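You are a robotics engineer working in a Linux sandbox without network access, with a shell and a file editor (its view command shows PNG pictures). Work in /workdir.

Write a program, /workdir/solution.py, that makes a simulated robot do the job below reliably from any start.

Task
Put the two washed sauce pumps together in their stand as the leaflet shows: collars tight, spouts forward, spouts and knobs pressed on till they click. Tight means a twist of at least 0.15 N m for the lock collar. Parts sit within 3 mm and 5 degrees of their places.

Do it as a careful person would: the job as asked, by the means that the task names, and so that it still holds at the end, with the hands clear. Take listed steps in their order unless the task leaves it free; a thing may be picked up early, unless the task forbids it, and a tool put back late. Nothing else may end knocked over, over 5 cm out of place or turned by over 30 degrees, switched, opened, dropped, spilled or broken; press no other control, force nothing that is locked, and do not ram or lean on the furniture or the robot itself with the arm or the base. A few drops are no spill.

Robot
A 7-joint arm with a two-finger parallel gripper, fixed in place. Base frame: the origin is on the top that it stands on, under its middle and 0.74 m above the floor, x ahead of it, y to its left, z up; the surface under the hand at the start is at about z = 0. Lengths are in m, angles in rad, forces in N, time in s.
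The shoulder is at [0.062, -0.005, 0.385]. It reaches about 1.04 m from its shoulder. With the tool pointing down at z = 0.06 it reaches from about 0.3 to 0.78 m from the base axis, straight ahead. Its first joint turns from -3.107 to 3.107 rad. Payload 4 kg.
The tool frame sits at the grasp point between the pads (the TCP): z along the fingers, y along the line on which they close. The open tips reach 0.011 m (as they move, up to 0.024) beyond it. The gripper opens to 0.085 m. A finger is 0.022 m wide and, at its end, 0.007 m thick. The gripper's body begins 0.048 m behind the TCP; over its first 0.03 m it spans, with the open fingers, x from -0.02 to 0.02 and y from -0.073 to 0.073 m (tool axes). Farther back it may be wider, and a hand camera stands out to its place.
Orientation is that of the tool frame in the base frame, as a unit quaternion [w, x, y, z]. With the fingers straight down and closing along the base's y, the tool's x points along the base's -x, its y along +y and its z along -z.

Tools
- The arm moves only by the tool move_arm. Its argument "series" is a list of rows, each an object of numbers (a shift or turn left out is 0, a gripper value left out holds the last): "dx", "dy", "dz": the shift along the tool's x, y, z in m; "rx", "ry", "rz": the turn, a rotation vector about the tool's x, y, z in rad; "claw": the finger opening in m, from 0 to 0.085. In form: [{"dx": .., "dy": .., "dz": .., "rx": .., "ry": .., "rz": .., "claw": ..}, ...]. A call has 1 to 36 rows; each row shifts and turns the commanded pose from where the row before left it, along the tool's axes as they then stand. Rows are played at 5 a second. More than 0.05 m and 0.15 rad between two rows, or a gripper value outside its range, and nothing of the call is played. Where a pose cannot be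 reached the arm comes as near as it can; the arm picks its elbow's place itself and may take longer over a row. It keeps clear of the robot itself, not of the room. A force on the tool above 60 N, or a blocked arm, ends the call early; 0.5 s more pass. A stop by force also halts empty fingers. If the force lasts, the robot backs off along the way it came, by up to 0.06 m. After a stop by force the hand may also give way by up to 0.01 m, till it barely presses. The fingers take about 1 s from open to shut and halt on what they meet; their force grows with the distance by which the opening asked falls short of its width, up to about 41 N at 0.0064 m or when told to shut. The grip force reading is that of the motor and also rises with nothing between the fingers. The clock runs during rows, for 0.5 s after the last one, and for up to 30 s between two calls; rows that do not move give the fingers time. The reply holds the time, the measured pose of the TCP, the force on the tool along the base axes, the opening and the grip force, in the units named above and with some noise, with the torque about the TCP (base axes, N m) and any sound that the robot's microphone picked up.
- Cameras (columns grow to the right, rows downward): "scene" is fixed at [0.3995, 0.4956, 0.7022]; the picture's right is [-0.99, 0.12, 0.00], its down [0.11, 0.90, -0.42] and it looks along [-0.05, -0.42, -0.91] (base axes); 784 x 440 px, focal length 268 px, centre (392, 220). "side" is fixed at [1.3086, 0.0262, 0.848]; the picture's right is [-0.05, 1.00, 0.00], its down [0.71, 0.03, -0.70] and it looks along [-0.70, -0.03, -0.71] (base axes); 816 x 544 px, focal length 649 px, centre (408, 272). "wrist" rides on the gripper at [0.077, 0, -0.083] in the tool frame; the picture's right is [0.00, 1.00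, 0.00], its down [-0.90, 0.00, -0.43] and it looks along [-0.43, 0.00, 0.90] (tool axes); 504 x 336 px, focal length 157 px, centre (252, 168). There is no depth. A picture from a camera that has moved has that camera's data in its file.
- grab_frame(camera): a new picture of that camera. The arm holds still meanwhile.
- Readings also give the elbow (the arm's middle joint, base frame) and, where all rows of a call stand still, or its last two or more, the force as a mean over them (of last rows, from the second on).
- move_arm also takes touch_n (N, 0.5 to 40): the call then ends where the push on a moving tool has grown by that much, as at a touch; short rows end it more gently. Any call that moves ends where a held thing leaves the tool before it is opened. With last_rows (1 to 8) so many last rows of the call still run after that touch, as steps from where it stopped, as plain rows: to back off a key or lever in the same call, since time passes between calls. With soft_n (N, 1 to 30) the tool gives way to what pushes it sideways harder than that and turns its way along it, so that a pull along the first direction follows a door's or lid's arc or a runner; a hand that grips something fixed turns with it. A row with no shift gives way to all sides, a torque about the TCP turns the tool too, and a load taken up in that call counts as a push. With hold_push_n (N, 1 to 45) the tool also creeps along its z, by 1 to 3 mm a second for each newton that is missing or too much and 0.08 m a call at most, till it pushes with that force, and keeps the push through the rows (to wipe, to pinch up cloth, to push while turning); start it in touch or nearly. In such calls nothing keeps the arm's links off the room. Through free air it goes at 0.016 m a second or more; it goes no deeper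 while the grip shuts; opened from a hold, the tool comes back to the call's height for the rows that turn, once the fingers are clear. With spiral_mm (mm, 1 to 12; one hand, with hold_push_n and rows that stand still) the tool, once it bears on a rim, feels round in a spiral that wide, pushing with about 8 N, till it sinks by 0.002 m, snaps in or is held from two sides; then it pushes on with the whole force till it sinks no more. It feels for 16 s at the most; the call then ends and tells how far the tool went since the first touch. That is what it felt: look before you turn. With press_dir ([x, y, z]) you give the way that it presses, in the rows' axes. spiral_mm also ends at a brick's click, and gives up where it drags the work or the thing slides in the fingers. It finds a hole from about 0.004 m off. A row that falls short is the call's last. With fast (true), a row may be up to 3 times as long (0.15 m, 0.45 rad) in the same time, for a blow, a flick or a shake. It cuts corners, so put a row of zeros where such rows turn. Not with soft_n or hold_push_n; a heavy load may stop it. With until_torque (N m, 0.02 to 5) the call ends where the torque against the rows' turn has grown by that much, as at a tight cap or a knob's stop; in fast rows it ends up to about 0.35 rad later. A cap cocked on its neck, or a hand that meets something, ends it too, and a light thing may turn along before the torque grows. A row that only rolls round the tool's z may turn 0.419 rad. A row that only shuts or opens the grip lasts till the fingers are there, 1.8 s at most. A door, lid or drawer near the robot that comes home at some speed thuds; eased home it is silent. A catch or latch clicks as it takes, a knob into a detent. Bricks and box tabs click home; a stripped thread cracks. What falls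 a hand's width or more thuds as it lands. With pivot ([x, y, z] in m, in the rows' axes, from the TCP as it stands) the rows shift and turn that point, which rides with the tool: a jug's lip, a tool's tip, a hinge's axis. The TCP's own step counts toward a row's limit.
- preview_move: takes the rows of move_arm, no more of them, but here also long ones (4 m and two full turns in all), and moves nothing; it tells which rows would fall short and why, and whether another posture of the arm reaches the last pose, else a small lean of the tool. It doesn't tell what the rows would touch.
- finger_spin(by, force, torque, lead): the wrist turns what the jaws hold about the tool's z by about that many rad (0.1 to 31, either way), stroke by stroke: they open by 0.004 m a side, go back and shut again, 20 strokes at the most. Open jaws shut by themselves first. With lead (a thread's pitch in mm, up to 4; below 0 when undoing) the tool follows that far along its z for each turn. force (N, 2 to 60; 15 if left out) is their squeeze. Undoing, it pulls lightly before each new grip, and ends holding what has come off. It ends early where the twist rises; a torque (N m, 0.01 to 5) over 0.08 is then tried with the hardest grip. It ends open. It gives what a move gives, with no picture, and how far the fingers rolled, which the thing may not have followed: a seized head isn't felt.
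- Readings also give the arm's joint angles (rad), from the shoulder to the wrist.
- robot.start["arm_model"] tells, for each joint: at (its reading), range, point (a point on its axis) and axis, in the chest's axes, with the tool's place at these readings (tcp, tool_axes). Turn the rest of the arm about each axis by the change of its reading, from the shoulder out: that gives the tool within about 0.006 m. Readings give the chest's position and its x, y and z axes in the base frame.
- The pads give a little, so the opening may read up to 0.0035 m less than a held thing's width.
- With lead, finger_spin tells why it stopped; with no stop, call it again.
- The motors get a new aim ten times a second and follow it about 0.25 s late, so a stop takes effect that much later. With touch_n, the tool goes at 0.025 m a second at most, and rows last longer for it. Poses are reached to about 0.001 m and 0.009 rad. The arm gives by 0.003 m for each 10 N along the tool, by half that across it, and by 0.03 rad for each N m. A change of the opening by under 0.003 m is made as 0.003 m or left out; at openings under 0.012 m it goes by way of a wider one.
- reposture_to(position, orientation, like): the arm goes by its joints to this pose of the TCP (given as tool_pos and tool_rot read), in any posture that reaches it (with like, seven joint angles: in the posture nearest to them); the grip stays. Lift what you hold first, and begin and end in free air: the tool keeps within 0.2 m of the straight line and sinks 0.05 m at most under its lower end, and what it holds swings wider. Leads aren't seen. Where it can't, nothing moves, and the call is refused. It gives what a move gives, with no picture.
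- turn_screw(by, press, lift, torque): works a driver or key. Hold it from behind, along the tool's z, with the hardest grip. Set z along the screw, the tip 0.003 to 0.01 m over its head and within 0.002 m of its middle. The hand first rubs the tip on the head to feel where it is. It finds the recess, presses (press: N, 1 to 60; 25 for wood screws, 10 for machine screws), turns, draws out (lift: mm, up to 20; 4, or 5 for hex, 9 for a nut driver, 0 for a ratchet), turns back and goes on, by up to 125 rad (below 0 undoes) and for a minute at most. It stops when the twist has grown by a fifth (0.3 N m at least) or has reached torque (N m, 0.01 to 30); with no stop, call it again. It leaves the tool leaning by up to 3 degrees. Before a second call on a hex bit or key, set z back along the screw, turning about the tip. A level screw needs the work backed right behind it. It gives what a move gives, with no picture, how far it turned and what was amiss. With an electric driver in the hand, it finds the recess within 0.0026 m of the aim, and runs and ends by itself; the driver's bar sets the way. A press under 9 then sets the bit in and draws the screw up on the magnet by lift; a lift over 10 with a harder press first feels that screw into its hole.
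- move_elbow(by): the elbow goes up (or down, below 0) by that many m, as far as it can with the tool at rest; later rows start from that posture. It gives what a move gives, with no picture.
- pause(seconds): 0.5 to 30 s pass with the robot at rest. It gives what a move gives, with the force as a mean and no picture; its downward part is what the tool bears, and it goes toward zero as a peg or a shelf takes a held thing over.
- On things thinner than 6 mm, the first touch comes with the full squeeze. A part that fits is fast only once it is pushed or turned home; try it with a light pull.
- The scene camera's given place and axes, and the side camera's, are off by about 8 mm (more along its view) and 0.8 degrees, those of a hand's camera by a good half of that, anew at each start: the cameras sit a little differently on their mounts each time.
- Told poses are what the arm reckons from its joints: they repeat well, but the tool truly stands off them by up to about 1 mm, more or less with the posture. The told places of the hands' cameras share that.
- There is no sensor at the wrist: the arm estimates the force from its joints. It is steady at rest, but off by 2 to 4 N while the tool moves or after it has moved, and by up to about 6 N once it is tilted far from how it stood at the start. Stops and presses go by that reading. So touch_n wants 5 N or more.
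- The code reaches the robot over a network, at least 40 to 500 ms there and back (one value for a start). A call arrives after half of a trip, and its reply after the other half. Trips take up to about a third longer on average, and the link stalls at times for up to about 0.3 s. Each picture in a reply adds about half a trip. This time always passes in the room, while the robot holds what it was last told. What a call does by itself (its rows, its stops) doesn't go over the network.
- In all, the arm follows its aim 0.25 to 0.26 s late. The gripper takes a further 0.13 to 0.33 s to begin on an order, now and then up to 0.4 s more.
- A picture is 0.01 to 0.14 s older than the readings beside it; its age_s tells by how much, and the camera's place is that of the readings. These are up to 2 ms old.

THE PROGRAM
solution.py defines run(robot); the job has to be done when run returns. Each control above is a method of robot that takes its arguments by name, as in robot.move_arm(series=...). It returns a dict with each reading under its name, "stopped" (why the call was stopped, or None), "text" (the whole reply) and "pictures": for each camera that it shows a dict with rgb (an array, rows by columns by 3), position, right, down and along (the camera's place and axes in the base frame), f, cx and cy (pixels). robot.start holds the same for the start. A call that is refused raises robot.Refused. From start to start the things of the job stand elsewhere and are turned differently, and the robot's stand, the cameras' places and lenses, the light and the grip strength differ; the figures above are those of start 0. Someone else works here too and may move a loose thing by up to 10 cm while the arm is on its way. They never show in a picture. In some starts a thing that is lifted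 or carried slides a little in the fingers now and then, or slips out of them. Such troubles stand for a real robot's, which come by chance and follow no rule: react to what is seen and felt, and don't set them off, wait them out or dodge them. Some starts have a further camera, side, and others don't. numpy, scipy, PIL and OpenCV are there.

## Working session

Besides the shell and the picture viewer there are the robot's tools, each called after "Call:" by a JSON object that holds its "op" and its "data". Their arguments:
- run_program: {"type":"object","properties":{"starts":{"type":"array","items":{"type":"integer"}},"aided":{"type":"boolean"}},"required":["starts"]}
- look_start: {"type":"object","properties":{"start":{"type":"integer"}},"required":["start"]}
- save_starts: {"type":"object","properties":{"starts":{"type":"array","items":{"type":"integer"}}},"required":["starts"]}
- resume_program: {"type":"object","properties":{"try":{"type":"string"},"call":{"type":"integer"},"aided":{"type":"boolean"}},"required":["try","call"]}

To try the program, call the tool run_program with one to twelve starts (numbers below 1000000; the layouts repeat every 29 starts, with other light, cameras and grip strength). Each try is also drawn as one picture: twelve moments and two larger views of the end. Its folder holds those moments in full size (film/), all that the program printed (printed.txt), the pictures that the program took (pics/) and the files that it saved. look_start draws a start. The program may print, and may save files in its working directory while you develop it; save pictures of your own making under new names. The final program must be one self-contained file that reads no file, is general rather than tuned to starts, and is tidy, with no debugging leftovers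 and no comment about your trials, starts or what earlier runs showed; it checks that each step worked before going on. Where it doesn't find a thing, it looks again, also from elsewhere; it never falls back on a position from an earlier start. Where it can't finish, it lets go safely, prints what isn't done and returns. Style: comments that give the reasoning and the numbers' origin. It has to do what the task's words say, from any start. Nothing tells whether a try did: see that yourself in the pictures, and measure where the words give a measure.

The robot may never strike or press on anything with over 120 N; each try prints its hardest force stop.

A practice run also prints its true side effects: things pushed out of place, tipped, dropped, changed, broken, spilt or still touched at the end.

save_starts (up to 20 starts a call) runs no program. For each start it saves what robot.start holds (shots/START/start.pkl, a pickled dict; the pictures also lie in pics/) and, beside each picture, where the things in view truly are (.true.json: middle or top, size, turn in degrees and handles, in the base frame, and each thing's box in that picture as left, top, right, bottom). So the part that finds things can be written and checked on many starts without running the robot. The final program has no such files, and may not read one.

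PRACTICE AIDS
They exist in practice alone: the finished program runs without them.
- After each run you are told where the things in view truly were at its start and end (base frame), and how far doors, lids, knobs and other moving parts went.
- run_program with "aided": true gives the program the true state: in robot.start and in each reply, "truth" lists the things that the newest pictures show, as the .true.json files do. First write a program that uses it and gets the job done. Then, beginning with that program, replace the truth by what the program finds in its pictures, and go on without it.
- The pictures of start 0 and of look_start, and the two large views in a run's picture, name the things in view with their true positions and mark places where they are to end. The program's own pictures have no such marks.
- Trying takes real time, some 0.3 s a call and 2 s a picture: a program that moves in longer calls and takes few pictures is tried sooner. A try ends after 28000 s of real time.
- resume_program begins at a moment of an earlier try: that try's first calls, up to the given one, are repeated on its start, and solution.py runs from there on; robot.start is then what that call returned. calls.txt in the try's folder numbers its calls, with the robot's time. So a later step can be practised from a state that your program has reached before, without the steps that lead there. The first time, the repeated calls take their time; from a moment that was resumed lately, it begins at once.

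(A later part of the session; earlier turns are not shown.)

```bash
cd /workdir && ls && wc -l src/*.py && cat src/a_base.py src/b_shape.py src/c_models.py
```

```text
build.py
dev
pics
runs
shots
solution.py
src
start0
   100 src/a_base.py
   168 src/b_shape.py
   299 src/c_models.py
   312 src/d_vision.py
   234 src/e_arm.py
   250 src/f_room.py
   344 src/g_find.py
   106 src/h_survey.py
   323 src/i_grasp.py
   301 src/j_handle.py
   403 src/k_job.py
  2840 total
import contextlib
import copy
import dataclasses
import functools
import heapq
import itertools

import numpy as np
import cv2
from scipy.optimize import linprog
from scipy.spatial import cKDTree
from scipy.spatial.transform import Rotation

MM = 0.001
DEG = np.pi / 180
EX, EY, EZ = np.eye(3)


# ---------------------------------------------------------------------------
# Rigid motions. A pose is a 4 x 4 matrix, in metres.
# ---------------------------------------------------------------------------

def norm(v):
    return np.linalg.norm(v, axis=-1)


def unit(v):
    v = np.asarray(v, float)
    return v / np.maximum(norm(v), 1e-12)[..., None]


def rot(v):
    return cv2.Rodrigues(np.asarray(v, float))[0]


def rotvec(R):
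    return Rotation.from_matrix(R).as_rotvec()


def pose(p=(0, 0, 0), R=None):
    T = np.eye(4)
    T[:3, 3] = p
    if R is not None:
        T[:3, :3] = R
    return T


def turn(axis, angle):
    return pose(R=rot(np.asarray(axis) * angle))


def flat(x, y, z=0.0, yaw=0.0):
    """An upright pose."""
    return pose((x, y, z), rot(EZ * yaw))


def up(h):
    return pose((0, 0, h))


def inv(T):
    return pose(-T[:3, :3].T @ T[:3, 3], T[:3, :3].T)


def apply(T, P):
    return np.asarray(P) @ T[:3, :3].T + T[:3, 3]


def yaw_of(T):
    return np.arctan2(T[1, 0] - T[0, 1], T[0, 0] + T[1, 1])


def tilt_of(T):
    return np.arccos(np.clip(T[2, 2], -1, 1))


def wrap(a):
    return (a + np.pi) % (2 * np.pi) - np.pi


def between(a, b):
    """The shortest rotation that takes the direction a to b."""
    axis = np.cross(a, b)
    return rot(unit(axis) * np.arctan2(norm(axis), np.dot(a, b)))


def gap(A, B):
    """Distance and angle between two poses."""
    return norm(A[:3, 3] - B[:3, 3]), norm(rotvec(A[:3, :3].T @ B[:3, :3]))


def blend(A, B, s):
    step = rotvec(A[:3, :3].T @ B[:3, :3]) * s
    return pose(A[:3, 3] + s * (B[:3, 3] - A[:3, 3]), A[:3, :3] @ rot(step))


def across(axis):
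    """Two unit vectors square to an axis and to each other."""
    u = unit(np.cross(axis, EX if abs(axis[0]) < 0.9 else EY))
    return u, np.cross(axis, u)


# ---------------------------------------------------------------------------
# Shapes: the edges that a camera sees, and the solids that hide or block.
# ---------------------------------------------------------------------------

# What the samples along a round solid stand for.
FLANK, SPHERE, POLISHED = range(3)
# Polished steel mirrors the ceiling's light where its face is within these angles of the right
# slant: round the tube, and along it.
GLINT_WIDTH, GLINT_LENGTH = 19 * DEG, 25 * DEG


class Shape:
    """A rigid thing made of boxes and rods. It is described in mm and kept in m.

    An edge sample has a point, a tangent, and a shade: a direction in which the
    picture gets brighter across the edge, or zero where that can't be told.
    """

    def __init__(self, step=3.0):
        self.step = step
        self.fixed = np.zeros((0, 9))
        self.rounds = np.zeros((0, 9))
        self.boxes = np.zeros((0, 6))
        self.rods = np.zeros((0, 7))

    def _spread(self, length):
        n = max(2, round(length / self.step))
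        return ((np.arange(n) + 0.5) / n)[:, None]

    def _add(self, P, T, shade):
        rows = np.hstack(np.broadcast_arrays(P * MM, T, np.asarray(shade, float)))
        self.fixed = np.vstack([self.fixed, rows])

    def line(self, a, b, shade=(0, 0, 0)):
        a, b = np.array(a, float), np.array(b, float)
        self._add(a + self._spread(norm(b - a)) * (b - a), unit(b - a), shade)

    def frame(self, x0, x1, y0, y1, z, shade=0, corner=0):
        """A level rectangle; shade 1 is brighter outside, -1 brighter inside."""
        for x, side in ((x0, -1), (x1, 1)):
            self.line((x, y0 + corner, z), (x, y1 - corner, z), shade * side * EX)
        for y, side in ((y0, -1), (y1, 1)):
            self.line((x0 + corner, y, z), (x1 - corner, y, z), shade * side * EY)

    def circle(self, centre, r, shade=0):
        """A level circle; shade as for a frame."""
        a = 2 * np.pi * self._spread(max(2 * np.pi * r, 16 * self.step))
        out = np.cos(a) * EX + np.sin(a) * EY
        self._add(np.array(centre) + r * out, np.cross(EZ, out), shade * out)

    def outline(self, a, b, r, r2=None, sort=FLANK):
        """The two flanks of a rod or cone, which depend on the point of view."""
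        a, b = np.array(a, float), np.array(b, float)
        s = self._spread(norm(b - a))
        r2 = r if r2 is None else r2
        rows = np.broadcast_arrays((a + s * (b - a)) * MM, unit(b - a))
        rest = np.broadcast_arrays((r + s * (r2 - r)) * MM, (r2 - r) / norm(b - a), sort)
        self.rounds = np.vstack([self.rounds, np.hstack([*rows, *rest])])

    def sphere(self, centre, r):
        a = np.pi * (np.arange(12) + 0.5) / 12
        rows = [[*np.array(centre) * MM, 0, 0, 0, r * MM, t, SPHERE] for t in a]
        self.rounds = np.vstack([self.rounds, rows])

    def box(self, x0, x1, y0, y1, z0, z1):
        self.boxes = np.vstack([self.boxes, np.array([x0, y0, z0, x1, y1, z1]) * MM])

    def rod(self, a, b, r):
        self.rods = np.vstack([self.rods, np.array([*a, *b, r]) * MM])

    def drum(self, x, r, z0, z1, ends=(True, True)):
        """An upright cylinder with its edges."""
        self.rod((x, 0, z0), (x, 0, z1), r)
        self.outline((x, 0, z0), (x, 0, z1), r)
        for z, seen in zip((z0, z1), ends):
            if seen:
                self.circle((x, 0, z), r)

    def edges(self, eye, zenith):
        """Points, tangents and shades of all edges; eye and zenith are in the shape's frame."""
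        # Light falls from above, so the fixed shades hold only for a thing that is upright.
        P, T, shades = [self.fixed[:, :3]], [self.fixed[:, 3:6]], [self.fixed[:, 6:] * (zenith[2] > 0.7)]
        C, A, (r, slope, sort) = self.rounds[:, :3], self.rounds[:, 3:6], self.rounds[:, 6:].T
        sight, ball = eye - C, sort == SPHERE
        high = np.sum(sight * A, 1)
        toward = sight - high[:, None] * A
        far = np.maximum(norm(toward), 1e-6)
        toward = toward / far[:, None]
        lean = np.where(ball, r / far, (r + slope * high) / far)
        # On a thin polished tube the glint is far plainer than the flanks, and stands in for them.
        mirror = unit(unit(sight) + zenith)
        slant = np.sum(mirror * A, 1)
        glint = (sort == POLISHED) & (np.abs(slant) < np.sin(GLINT_LENGTH))
        toward[glint], lean[glint] = unit(mirror - slant[:, None] * A)[glint], np.cos(GLINT_WIDTH)
        side = np.cross(A, toward)
        if ball.any():
            u, v = across(toward[ball][0])
            side[ball] = np.outer(np.cos(slope[ball]), u) + np.outer(np.sin(slope[ball]), v)
        # An eye within the cone sees no flank; the samples then sink into the solid.
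        r = np.where(np.abs(lean) < 1, r, 0)[:, None]
        lean = np.clip(lean, -1, 1)[:, None]
        for sign in (1, -1):
            out = lean * toward + sign * np.sqrt(1 - lean ** 2) * side
            P.append(C + r * out)
            T.append(np.where(ball[:, None], np.cross(toward, side), A + slope[:, None] * out))
            shades.append(-sign * side * glint[:, None])
        return np.vstack(P), np.vstack(T), np.vstack(shades)

    def hides(self, P, eye, grow=-0.3 * MM):
        """Whether a solid lies between each point and the eye (all in the shape's frame)."""
        D = eye - P
        hidden = np.zeros(len(P), bool)
        if len(self.boxes):
            rate = 1 / np.where(np.abs(D) < 1e-9, 1e-9, D)[:, None]
            t0 = (self.boxes[:, :3] - grow - P[:, None]) * rate
            t1 = (self.boxes[:, 3:] + grow - P[:, None]) * rate
            enter = np.maximum(np.minimum(t0, t1).max(2), 0)
            hidden |= (enter < np.minimum(np.maximum(t0, t1).min(2), 1)).any(1)
        if len(self.rods):
            start, span = self.rods[:, :3], self.rods[:, 3:6] - self.rods[:, :3]
            axis, offset = unit(span), P[:, None] - start
            h, dh = np.sum(offset * axis, 2), D @ axis.T
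            dh = np.where(np.abs(dh) < 1e-9, 1e-9, dh)
            a = np.maximum(np.sum(D * D, 1)[:, None] - dh * dh, 1e-12)
            b = np.sum(offset * D[:, None], 2) - h * dh
            c = np.sum(offset * offset, 2) - h * h - (self.rods[:, 6] + grow) ** 2
            root = np.sqrt(np.maximum(b * b - a * c, 0))
            t0, t1 = (-grow - h) / dh, (norm(span) + grow - h) / dh
            enter = np.maximum(np.maximum((-b - root) / a, np.minimum(t0, t1)), 0)
            hidden |= (enter < np.minimum(np.minimum((root - b) / a, np.maximum(t0, t1)), 1)).any(1)
        return hidden

    def distance(self, P):
        """Signed distance of points (in the shape's frame) from the solids."""
        d = np.full(len(P), np.inf)
        for box in self.boxes:
            q = np.maximum(box[:3] - P, P - box[3:])
            d = np.minimum(d, norm(np.maximum(q, 0)) + np.minimum(q.max(1), 0))
        for rod in self.rods:
            span, offset = rod[3:6] - rod[:3], P - rod[:3]
            h = offset @ unit(span)
            wide = np.sqrt(np.maximum(np.sum(offset * offset, 1) - h * h, 0)) - rod[6]
            long = np.maximum(-h, h - norm(span))
            outside = np.hypot(np.maximum(wide, 0), np.maximum(long, 0))
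            d = np.minimum(d, outside + np.minimum(np.maximum(wide, long), 0))
        return d

    def cloud(self, step):
        """Points on the faces of the solids, about step mm apart."""
        def ticks(a, b):
            return np.linspace(a, b, max(2, round((b - a) / (step * MM)) + 1))

        points = []
        for box in self.boxes:
            grid = np.stack(np.meshgrid(*map(ticks, box[:3], box[3:])), -1).reshape(-1, 3)
            points.append(grid[((grid == box[:3]) | (grid == box[3:])).any(1)])
        for rod in self.rods:
            start, span, r = rod[:3], rod[3:6] - rod[:3], rod[6]
            u, v = across(unit(span))
            hoops = [(h, r) for h in ticks(0, norm(span))]
            hoops += [(h, q) for h in (0, norm(span)) for q in ticks(0, r)[:-1]]
            for h, q in hoops:
                a = np.linspace(0, 2 * np.pi, max(12, round(2 * np.pi * q / (step * MM))), False)
                points.append(start + h * unit(span) + q * (np.outer(np.cos(a), u)
                                                            + np.outer(np.sin(a), v)))
        return np.vstack(points)


# ---------------------------------------------------------------------------
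# The things of the job. All sizes are in mm and were measured in close pictures.
# A part's frame has z up and x forward as it is mounted, and its foot at z = 0.
# ---------------------------------------------------------------------------

UPRIGHT, ON_SIDE, UPSIDE_DOWN = (0, 0, -1), (1, 0, 0), (0, 0, 1)
# Heights over the table: of a mat, and of the plate of a cover that sits on its jar.
MAT_TOP, PLATE_TOP = 8 * MM, 119.7 * MM


class Kind(Shape):
    """A shape with what is needed to find and to hold it.

    turns: how many turns about z look alike (0 for a round thing).
    rests: the directions, in its frame, that may point down when it lies loose.
    falls: further such directions, that come about only by a fall.
    twins: half turns (about these axes) after which it has much the same outline.
    holds: where the pads may sit, as (from, to, width, closing way or None, cost):
           a line between two faces, or the axis of a round section.
    """

    def __init__(self, name, step, turns=1, rests=(UPRIGHT,), falls=(), twins=(), colour=None):
        super().__init__(step)
        self.name, self.turns, self.twins, self.colour = name, turns, twins, colour
        self.rests, self.falls = [unit(d) for d in rests], [unit(d) for d in falls]
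        self.holds = []

    def hold(self, a, b, width, closing=None, cost=0.0):
        self.holds.append((np.array(a) * MM, np.array(b) * MM, width * MM, closing, cost))

    def finish(self, step=4):
        self.points = self.cloud(step)
        self.middle = (self.points.min(0) + self.points.max(0)) / 2
        self.radius = norm(self.points - self.middle).max()
        return self


def make_jar():
    k = Kind('jar', 4, 2, falls=(ON_SIDE, (0, 1, 0), UPSIDE_DOWN))
    k.frame(-53.7, 53.7, -28.7, 28.7, 108, shade=-1, corner=4)
    k.frame(-51, 51, -26, 26, 108, shade=1, corner=3)
    k.frame(-54, 54, -29, 29, 0, corner=4)
    k.box(-54, 54, -29, 29, 0, 3)
    for s in (-1, 1):
        k.box(*sorted((51 * s, 54 * s)), -29, 29, 0, 108)
        k.box(-54, 54, *sorted((26 * s, 29 * s)), 0, 108)
        for y in (-29, 29):
            k.line((54 * s, y, 4), (54 * s, y, 104))
        k.hold((38 * s, 0, 84), (38 * s, 0, 108), 58, EY, 1.5)
        k.hold((52.5 * s, 0, 84), (52.5 * s, 0, 108), 3, EX, 3.0)
        k.hold((0, 27.5 * s, 84), (0, 27.5 * s, 108), 3, EY, 3.0)
    k.hold((0, 0, 84), (0, 0, 108), 58, EY)
    return k.finish()


def make_cover():
    # Toppled, it rests on an edge of its plate and on the foot of its cylinder or riser.
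    k = Kind('cover', 4, 1, (UPRIGHT, (0, 1, -0.16), (0, -1, -0.16)),
             ((-1, 0, -0.25), (1, 0, -0.2), (0.16, 0, 1)), (EZ,))
    k.frame(-55.7, 55.7, -30.7, 30.7, 93.7)
    k.frame(-55.7, 55.7, -30.7, 30.7, 90.6)
    k.box(-55.7, 55.7, -30.7, 30.7, 90.6, 93.7)
    k.frame(-50, 50, -25, 25, 81)
    k.box(-50, 50, -25, 25, 81, 90.6)
    k.drum(-17, 16.5, 0, 81, (True, False))
    k.drum(32, 5.75, 2, 81, (False, False))
    k.box(0, 32, -5.5, 5.5, 2, 12)
    k.step = 2.5
    k.drum(-17, 16.2, 93.7, 110.2)
    k.circle((-17, 0, 110.2), 13.3)
    k.drum(32, 10.7, 93.7, 102.7)
    k.circle((32, 0, 102.7), 8)
    # The plate's edges fix its heading in the fingers; the round neck does not.
    k.hold((-16, 0, 92), (6, 0, 92), 62, EY)
    k.hold((-17, 0, 94), (-17, 0, 110), 32.8, None, 1.5)
    k.hold((-17, 0, 50), (-17, 0, 76), 33, None, 3.0)
    # Lying in a tight spot, it can still be pinched across plate and lip, between neck and nipple.
    for s in (-1, 1):
        k.hold((10, 10 * s, 87.3), (10, 24 * s, 87.3), 12.7, EZ, 5.0)
    return k.finish()


def make_ball():
    k = Kind('ball', 2, 0, colour='blue')
    k.sphere((0, 0, 8.5), 8.5)
    # Three drums stand for the sphere, and keep within its outline.
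    for r, h in ((8, 2.8), (6, 6), (3, 8)):
        k.rod((0, 0, 8.5 - h), (0, 0, 8.5 + h), r)
    k.hold((0, 0, 7), (0, 0, 10), 17)
    return k.finish(3)


def make_plunger():
    k = Kind('plunger', 2.5, 0, falls=(ON_SIDE,))
    k.drum(0, 12.25, 0, 5)
    k.rod((0, 0, 5), (0, 0, 57), 10)
    k.drum(0, 12.25, 57, 69)
    k.drum(0, 5.9, 69, 129, (False, True))
    k.drum(0, 3.75, 129, 137, (False, True))
    k.hold((0, 0, 104), (0, 0, 129), 12)
    k.hold((0, 0, 72), (0, 0, 94), 12, None, 1.0)
    return k.finish()


def make_collar():
    k = Kind('collar', 2.5, 0, falls=(ON_SIDE, UPSIDE_DOWN), twins=(EY,), colour='black')
    k.drum(0, 21.5, 0, 18)
    k.circle((0, 0, 18), 7.7)
    k.circle((0, 0, 0), 17.5)
    k.hold((0, 0, 2), (0, 0, 18), 43)
    k.hold((-20, 0, 9), (20, 0, 9), 18, EZ, 2.0)
    return k.finish()


def make_ring():
    k = Kind('ring', 2, 0, (UPRIGHT, ON_SIDE))
    k.drum(0, 11.85, 0, 16)
    for z in (0, 16):
        k.circle((0, 0, z), 6.85, shade=1)
    k.hold((0, 0, 1), (0, 0, 16), 24)
    k.hold((-11, 0, 8), (11, 0, 8), 16, EZ, 2.0)
    return k.finish(3)


def make_knob(colour):
    k = Kind(colour + ' knob', 2.5, 0, falls=(UPSIDE_DOWN, (1, 0, -0.33)), colour=colour)
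    k.drum(0, 14, 0, 12, (True, False))
    k.drum(0, 18, 12, 22)
    k.rod((0, 0, 22), (0, 0, 26), 13)
    k.hold((0, 0, 12), (0, 0, 23), 36)
    return k.finish()


def make_valve():
    k = Kind('valve', 1.5, 0, (UPRIGHT, ON_SIDE), twins=(EX,), colour='orange')
    k.drum(0, 6.95, 0, 16, (True, False))
    k.outline((0, 0, 16), (0, 0, 22), 6.95, 3.2)
    k.circle((0, 0, 22), 3.2)
    k.rod((0, 0, 16), (0, 0, 22), 3.2)
    k.hold((0, 0, 5), (0, 0, 16), 13.9)
    k.hold((-3, 0, 11), (3, 0, 11), 22, EZ, 2.0)
    return k.finish(3)


def make_spout():
    # It can't stand; it lies on the cup's shoulder and on the tube.
    k = Kind('spout', 2, 1, ((0, 1, 0.326), (0, -1, 0.326)))
    k.drum(0, 15, 0, 26.9)
    k.circle((0, 0, 0), 12.4)
    k.outline((0, 0, 26.9), (0, 0, 33), 15, 6.4)
    k.rod((0, 0, 26.9), (0, 0, 30), 10)
    tube = [(0, 0, 33), (0, 0, 47), (3, 0, 53.3), (9.5, 0, 56), (45, 0, 56), (51.5, 0, 53.3), (58, 0, 41)]
    for a, b in zip(tube, tube[1:]):
        k.outline(a, b, 5.5, sort=POLISHED)
        k.rod(a, b, 5.5)
    k.weight = np.array([16, 0, 43]) * MM
    # Flat pads on the tube's bend fix its heading; on the cup they do not.
    k.hold((2, 0, 36), (2, 0, 59), 10.8, EY)
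    k.hold((0, 0, 3), (0, 0, 26), 30, None, 3.0)
    k.hold((0, 0, 34), (0, 0, 47), 10.8, EX, 4.0)
    for down in k.rests:
        k.hold((12, 0, 56), (32, 0, 56), 10.8, unit(np.cross(down, EX)), 4.0)
    return k.finish(3)


BAY_PITCH = 97.6


def make_stand():
    k = Kind('stand', 4, 2)
    k.box(-61, 61, -85, 85, 0, 8)
    for y in (-BAY_PITCH / 2, BAY_PITCH / 2):
        k.frame(-57.9, 57.9, y - 33.3, y + 33.3, 47.7, shade=1, corner=3)
        k.frame(-62.2, 62.2, y - 36.7, y + 36.7, 47.7, shade=-1, corner=3)
        for s in (-1, 1):
            k.box(*sorted((58 * s, 62 * s)), y - 36.5, y + 36.5, 8, 47.7)
            k.box(-62, 62, *sorted((y + 33.5 * s, y + 36.5 * s)), 8, 47.7)
    return k.finish(5)


PLUNGER_HOLDERS = ((-105.5, -83), (-105.5, -23.5))
SPOUT_PEGS = ((-123.6, 34.2), (-123.6, 88.4))
MAT_HALF = np.array([149, 109]) * MM


def make_mat(name):
    k = Kind(name, 5, 1, colour='green')
    k.frame(-149.5, 149.5, -109.5, 109.5, 7.5, shade=1, corner=6)
    k.box(-149.5, 149.5, -109.5, 109.5, 0, 7.5)
    if name == 'jar mat':
        for y in (-55.5, 55.5):
            k.box(-111, -28, y - 21, y + 21, 8, 41)
    else:
        for x, y in PLUNGER_HOLDERS:
            k.rod((x, y, 8), (x, y, 35), 17)
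        for x, y in SPOUT_PEGS:
            k.rod((x, y, 8), (x, y, 21), 10.6)
        for y in (-77, -25):
            k.rod((116, y, 8), (116, y, 11), 7.5)
    return k.finish(6)


def make_blue_mat():
    """The nearest thing of the job next door: a mat with eight jets and caps standing on it."""
    k = Kind('blue mat', 5, 1, colour='blue')
    k.frame(-124, 124, -62, 62, 6, shade=1, corner=3)
    k.box(-124, 124, -62, 62, 0, 6)
    for x, y in itertools.product((-93, -31, 31, 93), (-31, 31)):
        k.rod((x, y, 6), (x, y, 35), 14 if x == -93 else 11)
    return k.finish(6)


def make_surroundings():
    """What the hand keeps out of at both ends of the bench, in the stand's frame: the rest of
    the job next door with its leaflet, and the trolley with its tumblers."""
    k = Kind('surroundings', 6)
    k.box(-320, -40, -900, -630, 0, 120)
    k.box(-520, -320, -900, -620, 0, 280)
    k.box(-500, 60, 620, 900, 0, 200)
    return k.finish(25)


def make_leaflet():
    """The board in its own plane: x goes down along it to its foot, z out of its print."""
    k = Kind('leaflet', 6)
    k.frame(-298, 0, -210, 210, 0)
    k.box(-298, 0, -210, 210, -4, 0)
    return k.finish(8)


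def make_pedestal():
    """The robot's own foot, plate, column and camera post, in the base frame."""
    k = Kind('pedestal', 6)
    k.rod((0, 0, 0), (0, 0, 50), 142)
    k.box(-110, 125, -134, 221, 50, 92)
    k.rod((60, 0, 92), (60, 0, 440), 58)
    k.rod((-55, 190, 92), (-55, 190, 700), 45)
    return k.finish(12)


JAR, COVER, BALL, PLUNGER = make_jar(), make_cover(), make_ball(), make_plunger()
COLLAR, RING, VALVE, SPOUT = make_collar(), make_ring(), make_valve(), make_spout()
RED_KNOB, YELLOW_KNOB = make_knob('red'), make_knob('yellow')
STAND, LEAFLET, PEDESTAL = make_stand(), make_leaflet(), make_pedestal()
JAR_MAT, PARTS_MAT = make_mat('jar mat'), make_mat('parts mat')
BLUE_MAT, SURROUNDINGS = make_blue_mat(), make_surroundings()
SEATS = {PLUNGER: PLUNGER_HOLDERS, SPOUT: SPOUT_PEGS}
# The parts of the set, those first that are the hardest to mistake.
KIT = {RED_KNOB: 1, YELLOW_KNOB: 1, BALL: 2, VALVE: 2, COVER: 2, JAR: 2, COLLAR: 2, PLUNGER: 2,
       SPOUT: 2, RING: 2}


def tip_reach(width):
    """How far the tips stand beyond the TCP: each finger swings on a link of 57.5 mm."""
    return np.sqrt((57.5 * MM) ** 2 - (width / 2 - 5.5 * MM) ** 2) - 33 * MM


def make_pads():
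    """The edges of the wide open fingers' pads that the hand's camera sees, in the tool frame.
    A pad is a grey block with round corners, faced with 1.3 mm of black rubber."""
    k, tip = Kind('pads', 2), tip_reach(85 * MM) / MM
    for s in (-1, 1):
        face, block, back = 42.5 * s, 43.8 * s, 49.8 * s
        k.line((6, face, tip), (-6, face, tip), -s * EY)
        k.line((-11, face, tip - 6), (-11, face, tip - 35), -s * EY)
        k.line((10.1, block, tip - 2.1), (10.1, back - s, tip - 2.1), EZ)
        k.line((11, block, tip - 5), (11, block, tip - 35), s * EY)
        k.line((11, back, tip - 14), (11, back, tip - 35), -s * EY)
        k.line((11, block + s, tip - 37.3), (11, back - s, tip - 37.3), EZ)
    k.middle = np.zeros(3)
    return k


PADS = make_pads()


@functools.lru_cache(maxsize=None)
def hand(width_mm):
    """The gripper and the wrist in the tool frame. All but the fingers has 3 mm to spare."""
    k, h, tip = Shape(), width_mm / 2, tip_reach(width_mm * MM) / MM
    for s in (-1, 1):
        k.box(-11, 11, *sorted((s * h, s * (h + 7))), tip - 38, tip)
        k.box(-11, 11, *sorted((s * (h + 6), s * (h + 13))), tip - 45, tip - 5)
        k.box(-16, 16, *sorted((s * (h + 10), s * (h + 25))), tip - 50, tip - 27)
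        k.box(-20, 20, *sorted((s * (h + 4), s * (h + 39))), -70, tip - 36)
    wide = max(69, h + 37)
    k.box(-23, 23, -wide, wide, -98, -44)
    k.rod((0, 0, -92), (0, 0, -200), 47)
    k.rod((0, 0, -200), (0, 0, -360), 58)
    k.box(-61, -30, -25, 25, -122, -79)
    k.box(40, 81, -49, 49, -175, -129)
    # The camera's own housing comes last: it blocks, but it hides nothing from the camera.
    k.box(30, 101, -16, 16, -130, -79)
    k.corners = k.cloud(40)
    k.seen = Shape()
    k.seen.boxes = k.boxes[:9]
    return k
```

```bash
cd /workdir && cat src/d_vision.py
```

```text
# ---------------------------------------------------------------------------
# Pictures, and fitting the shapes to the edges in them.
# ---------------------------------------------------------------------------

class Thing:
    """A thing at a pose, with the pictures that were taken since it last moved."""

    def __init__(self, kind, T, views=()):
        self.kind, self.T, self.views = kind, T, list(views)
        # Whether it is in its place, rests level, and lies where no ordinary grip gets at it.
        self.mounted = self.level = self.cramped = False
        self.failures = 0

    @property
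    def middle(self):
        return apply(self.T, self.kind.middle)


# Hue ranges in degrees. Shade turns orange towards red, so the two overlap a little.
HUES = {'red': (-20, 9), 'orange': (7, 34), 'yellow': (36, 64), 'green': (100, 175),
        'blue': (200, 250)}


def balanced(image):
    """Take out the colour cast: most of what is bright and pale (table, floor, leaflet) is grey."""
    pixels = image[::4, ::4].reshape(-1, 3)
    light = pixels.max(1)
    pale = pixels[(light > np.percentile(light, 50)) & (pixels.min(1) > 0.6 * light)]
    if len(pale) < 50:
        return image
    grey = np.median(pale, 0)
    return np.minimum(image * (grey.mean() / grey), 255)


def told_pose(picture):
    u, _, v = np.linalg.svd(np.array([picture[k] for k in ('right', 'down', 'along')]).T)
    return pose(picture['position'], u @ v)


class View:
    """A picture. mount is the camera's offset from its told pose, shared by its pictures."""

    def __init__(self, picture, told, mount, tool=None, width=None):
        self.f = picture['f']
        self.centre = np.array([picture['cx'], picture['cy']]) - 0.5
        self.told, self.mount = told, mount
        self.tool, self.width, self.held = tool, width, None
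        self.image = balanced(cv2.GaussianBlur(np.asarray(picture['rgb'], np.float32), (0, 0), 0.6))
        self.size = np.array(self.image.shape[1::-1])
        self.masks = {}

    @property
    def T(self):
        return self.told @ pose(self.mount[:3], rot(self.mount[3:]))

    def project(self, P):
        C = apply(inv(self.T), P)
        return self.centre + self.f * C[..., :2] / np.maximum(C[..., 2:], 1e-3)

    def at(self, image, pixels):
        pixels = np.asarray(pixels, np.float32)
        return cv2.remap(image, pixels[..., 0], pixels[..., 1], cv2.INTER_CUBIC,
                         borderMode=cv2.BORDER_REPLICATE)

    def shows(self, P, others=()):
        """Which points lie in the picture, hidden neither by the hand nor by these things."""
        eye, pixels = self.T[:3, 3], self.project(P)
        shown = ((pixels > 4) & (pixels < self.size - 5)).all(1)
        # A mat counts as thinner than it is, lest it hide the foot of what stands on it.
        blocks = [(t.kind, t.T, -3 * MM if t.kind.colour == 'green' else -0.3 * MM) for t in others]
        if self.tool is not None:
            blocks.append((hand(round(self.width / MM)).seen, self.tool, 1.2 * MM))
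        for shape, T, grow in blocks:
            if shown.any():
                back = inv(T)
                shown[shown] = ~shape.hides(apply(back, P[shown]), apply(back, eye), grow)
        return shown

    def mask(self, colour):
        """1 where a pixel has that colour, 0 where not."""
        if colour not in self.masks:
            hue, strength, light = cv2.split(cv2.cvtColor(self.image, cv2.COLOR_RGB2HSV))
            if colour == 'black':
                found = (light < 0.52 * np.percentile(light, 85)) & (strength < 0.4)
            else:
                low, high = HUES[colour]
                found = ((hue - low) % 360 < high - low) & (light > 25)
                found &= strength > (0.28 if colour == 'green' else 0.42)
            self.masks[colour] = found.astype(np.float32)
        return self.masks[colour]

    def blueness(self):
        """The picture with all that is not blue made one even grey."""
        red, green, blue = cv2.split(self.image)
        return np.dstack([100 + 120 * np.maximum(blue - np.maximum(red, green), 0) / (blue + 20)] * 3)

    def clear(self):
        """1 where the picture shows the room, 0 where it shows the hand or what that holds."""
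        if 'clear' not in self.masks:
            mask = np.ones(self.size[::-1], np.float32)
            solids = []
            if self.tool is not None:
                for box in hand(round(self.width / MM)).seen.boxes:
                    corners = list(itertools.product(*box.reshape(2, 3).T))
                    solids.append(apply(self.tool, corners))
            if self.held is not None:
                solids.append(apply(self.held.T, self.held.kind.points))
            for solid in solids:
                hull = cv2.convexHull(self.project(solid).clip(-9999, 9999).astype(np.int32))
                cv2.fillConvexPoly(mask, hull, 0)
            self.masks['clear'] = cv2.erode(mask, np.ones((7, 7)), borderValue=0)
        return self.masks['clear']


class Trace:
    """The edges of one thing that one picture should show."""

    def __init__(self, thing, view, others):
        self.thing, self.view = thing, view
        # In the shade the blue ball is as dark as a mat, and any edge near it would draw its fit.
        self.image = view.blueness if thing.kind is BALL else view.image
        eye = view.T[:3, 3]
        local_eye = apply(inv(thing.T), eye)
        P = thing.kind.edges(local_eye, thing.T[2, :3])[0]
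        index = np.flatnonzero(~thing.kind.hides(P, local_eye))
        self.whole = len(index)
        sight = thing.middle - eye
        near = []
        for other in itertools.chain(others, [view.held] if view.held else []):
            along = np.clip((other.middle - eye) @ sight / (sight @ sight), 0, 1)
            if (other is not thing and norm(eye + along * sight - other.middle)
                    < other.kind.radius + thing.kind.radius):
                near.append(other)
        self.index = index[view.shows(apply(thing.T, P[index]), near)]

    def locate(self):
        """Bring the samples to the thing's present pose; gives their weights."""
        view, T = self.view, self.thing.T
        P, tangent, shade = (a[self.index] for a in
                             self.thing.kind.edges(apply(inv(T), view.T[:3, 3]), T[2, :3]))
        self.points = apply(T, P)
        self.pixels = view.project(self.points)
        along = view.project(apply(T, P + MM * unit(tangent))) - self.pixels
        self.normals = unit(along)[:, ::-1] * (1, -1)
        lit = view.project(apply(T, P + MM * shade)) - self.pixels
        self.signs = np.sign(np.sum(lit * self.normals, 1))
        # Samples less than 3 px apart tell much the same, and share their weight.
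        return np.minimum(norm(along) * self.thing.kind.step / 3, 1)

    def slopes(self, reach):
        """The picture's contrast across each edge, at offsets of half a pixel."""
        offsets = np.arange(-reach - 1, reach + 1.01, 0.5)
        lines = self.view.at(self.image, self.pixels[:, None] + offsets[:, None] * self.normals[:, None])
        # A lens blurs the light, not the grey values: in these, what is dark looks too small.
        level = lines.mean((1, 2), keepdims=True) + 10
        lines = level * (np.maximum(lines, 0) / level) ** 2.2 / 2.2
        change = lines[:, 2:] - lines[:, :-2]
        return offsets[1:-1], norm(change) * (self.signs[:, None] * change.sum(2) >= 0)

    def equations(self, reach):
        """Offsets to the edges found within reach px, weights, and their derivatives
        by the thing's motion about its middle and by the camera's mount."""
        weight = self.locate()
        offsets, slope = self.slopes(reach)
        inner = slope[:, 1:-1]
        peak = (inner >= slope[:, :-2]) & (inner > slope[:, 2:])
        appeal = peak * np.sqrt(inner) * np.exp(-(offsets[1:-1] / reach) ** 2)
        best, rows = appeal.argmax(1) + 1, np.arange(len(slope))
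        before, top, after = (slope[rows, best + k] for k in (-1, 0, 1))
        offset = offsets[best] + 0.25 * (before - after) / np.minimum(before - 2 * top + after, -1e-6)
        # Grain makes slopes of up to about 4 grey levels; from about 12 on an edge is plain.
        weight = weight * (appeal.max(1) > 0) * top ** 2 / (top ** 2 + 12 ** 2)
        weight = weight / (1 + (offset / (0.4 * reach)) ** 2)
        # The samples of one picture share much of their error: they are worth 20 at the most.
        weight = weight / (1 + weight.sum() / 20) / EDGE_NOISE ** 2
        camera = self.view.T
        C = apply(inv(camera), self.points)
        depth = np.maximum(C[:, 2:], 0.01)
        pull = np.c_[self.normals, -np.sum(self.normals * C[:, :2] / depth, 1)] * self.view.f / depth
        world = pull @ camera[:3, :3].T
        by_thing = np.c_[world, np.cross(self.points - self.thing.middle, world)]
        return offset, weight, by_thing, -np.c_[pull, np.cross(C, pull)]

    def support(self):
        """For each sample its weight, and how well an edge runs right there (up to 1)."""
        weight = self.locate()
        offsets, slope = self.slopes(3)
        on = slope[:, np.abs(offsets) < 0.6].max(1)
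        off = slope[:, np.abs(offsets) > 1.4]
        step = 0.5 * self.normals[:, ::-1] * (1, -1)
        ends = self.view.at(self.image, self.pixels[:, None] + np.stack([step, -step], 1))
        lengthwise = norm(ends[:, 0] - ends[:, 1])
        # Grain and clutter change as much along the line as across; a shadow is no sharper
        # on the line than beside it.
        beside = np.minimum(off[:, :4].min(1), off[:, 4:].min(1))
        edge = np.maximum(on - 1.5 * lengthwise - beside, 0)
        return weight, edge / (edge + 0.25 * on + 4)


# An edge is placed to about this many px, counting what the simple shapes leave out.
EDGE_NOISE = 0.6
COARSE, FINE = (5, 4, 3, 2, 2, 1.5), (3, 2, 1.5, 1.5)


def spread(shift, lift, lean, heading):
    """Standard deviations of a pose, from mm and degrees."""
    return np.array([shift * MM, shift * MM, lift * MM, lean * DEG, lean * DEG, heading * DEG])


def traces(thing, views, others):
    found = (Trace(thing, view, others) for view in views)
    return [trace for trace in found if len(trace.index) > 5]


def nudge(thing, step):
    middle = thing.middle
    thing.T = pose(middle + step[:3], rot(step[3:])) @ pose(-middle) @ thing.T


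def fit(thing, views, others, doubt, reaches=FINE, axes=np.eye(3)):
    """Move a thing onto its edges. doubt tells how far off it may be, along these axes."""
    both = np.kron(np.eye(2), axes)
    prior = both @ np.diag(doubt ** -2.0) @ both.T
    moved = np.zeros(6)
    for k, reach in enumerate(reaches):
        if k % 2 == 0:
            seen = traces(thing, views, others)
        normal, right = prior.copy(), -prior @ moved
        for trace in seen:
            offset, weight, J, _ = trace.equations(reach)
            normal += J.T @ (J * weight[:, None])
            right += J.T @ (weight * offset)
        step = np.linalg.solve(normal, right)
        moved += step
        nudge(thing, step)


def support(thing, views, others):
    """How well the pictures bear out a thing's edges (0 to 1), and the share that is in sight."""
    seen = traces(thing, views, others)
    if not seen:
        return 0.0, 0.0
    weight, good = np.hstack([trace.support() for trace in seen])
    # A few samples prove little, so three blank ones are counted in.
    return weight @ good / (weight.sum() + 3), max(len(t.index) / t.whole for t in seen)


def paint(thing, views, others, colour):
    """The share of a thing's face that has a colour."""
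    found = []
    for view in views:
        P = thing.kind.points
        P = P[~thing.kind.hides(P, apply(inv(thing.T), view.T[:3, 3]))]
        # Drawn in a little, as the colours blend at the outline.
        P = apply(thing.T, thing.kind.middle + 0.75 * (P - thing.kind.middle))
        P = P[view.shows(P, [t for t in others if t is not thing])]
        if len(P):
            found.append(view.at(view.mask(colour), view.project(P)[None])[0])
    return float(np.hstack(found).mean()) if found else 0.0


def pads_in(views):
    """The pads in the median of these pictures, in which the room behind them evens out."""
    view = copy.copy(views[0])
    view.image = np.median([view.image for view in views], 0)
    view.told, view.tool = inv(view.tool) @ view.told, None
    return Trace(Thing(PADS, np.eye(4)), view, [])


def find_pads(views):
    """Shift the camera's mount to where the pads fall best onto their edges, to about 1 mm."""
    pads = pads_in(views)
    pads.locate()
    view, step = pads.view, pads.signs[:, None] * pads.normals
    shifts = np.mgrid[-12:13, -12:13, -18:19:2].reshape(3, -1).T * MM
    C = apply(inv(view.T), pads.points) - shifts[:, None]
    pixels, grey = view.centre + view.f * C[..., :2] / C[..., 2:], view.image.mean(2)
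    contrast = view.at(grey, pixels + step) - view.at(grey, pixels - step)
    view.mount[:3] += shifts[np.sqrt(np.maximum(contrast, 0)).sum(1).argmax()]


def calibrate(mount, things, others, reaches):
    """Fit the hand camera's mount together with things that stand level at known heights. They
    tell where it looks; the wide open fingers in the same pictures tell best where it sits."""
    # The mount is told to about 4 mm and half a degree, and the tool's height to a millimetre.
    own = np.diag(np.repeat([4 * MM, 0.5 * DEG], 3) ** -2.0)
    each = np.diag(spread(20, 1, 0.05, 10) ** -2.0)
    pads = pads_in(things[0].views)
    for reach in reaches:
        # The pads count ten times: they are in every picture, and the arm's errors don't move them.
        offset, weight, _, K = pads.equations(min(reach, 3))
        normal = own + 10 * K.T @ (K * weight[:, None])
        right, parts = 10 * K.T @ (weight * offset) - own @ mount, []
        for thing in things:
            A, B, b = each.copy(), np.zeros((6, 6)), np.zeros(6)
            for trace in traces(thing, thing.views, others):
                offset, weight, J, K = trace.equations(reach)
                A += J.T @ (J * weight[:, None])
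                B += J.T @ (K * weight[:, None])
                b += J.T @ (weight * offset)
                normal += K.T @ (K * weight[:, None])
                right += K.T @ (weight * offset)
            normal -= B.T @ np.linalg.solve(A, B)
            right -= B.T @ np.linalg.solve(A, b)
            parts.append((A, B, b))
        step = np.linalg.solve(normal, right)
        mount += step
        for thing, (A, B, b) in zip(things, parts):
            nudge(thing, np.linalg.solve(A, b - B @ step) * (1, 1, 0, 0, 0, 1))
```

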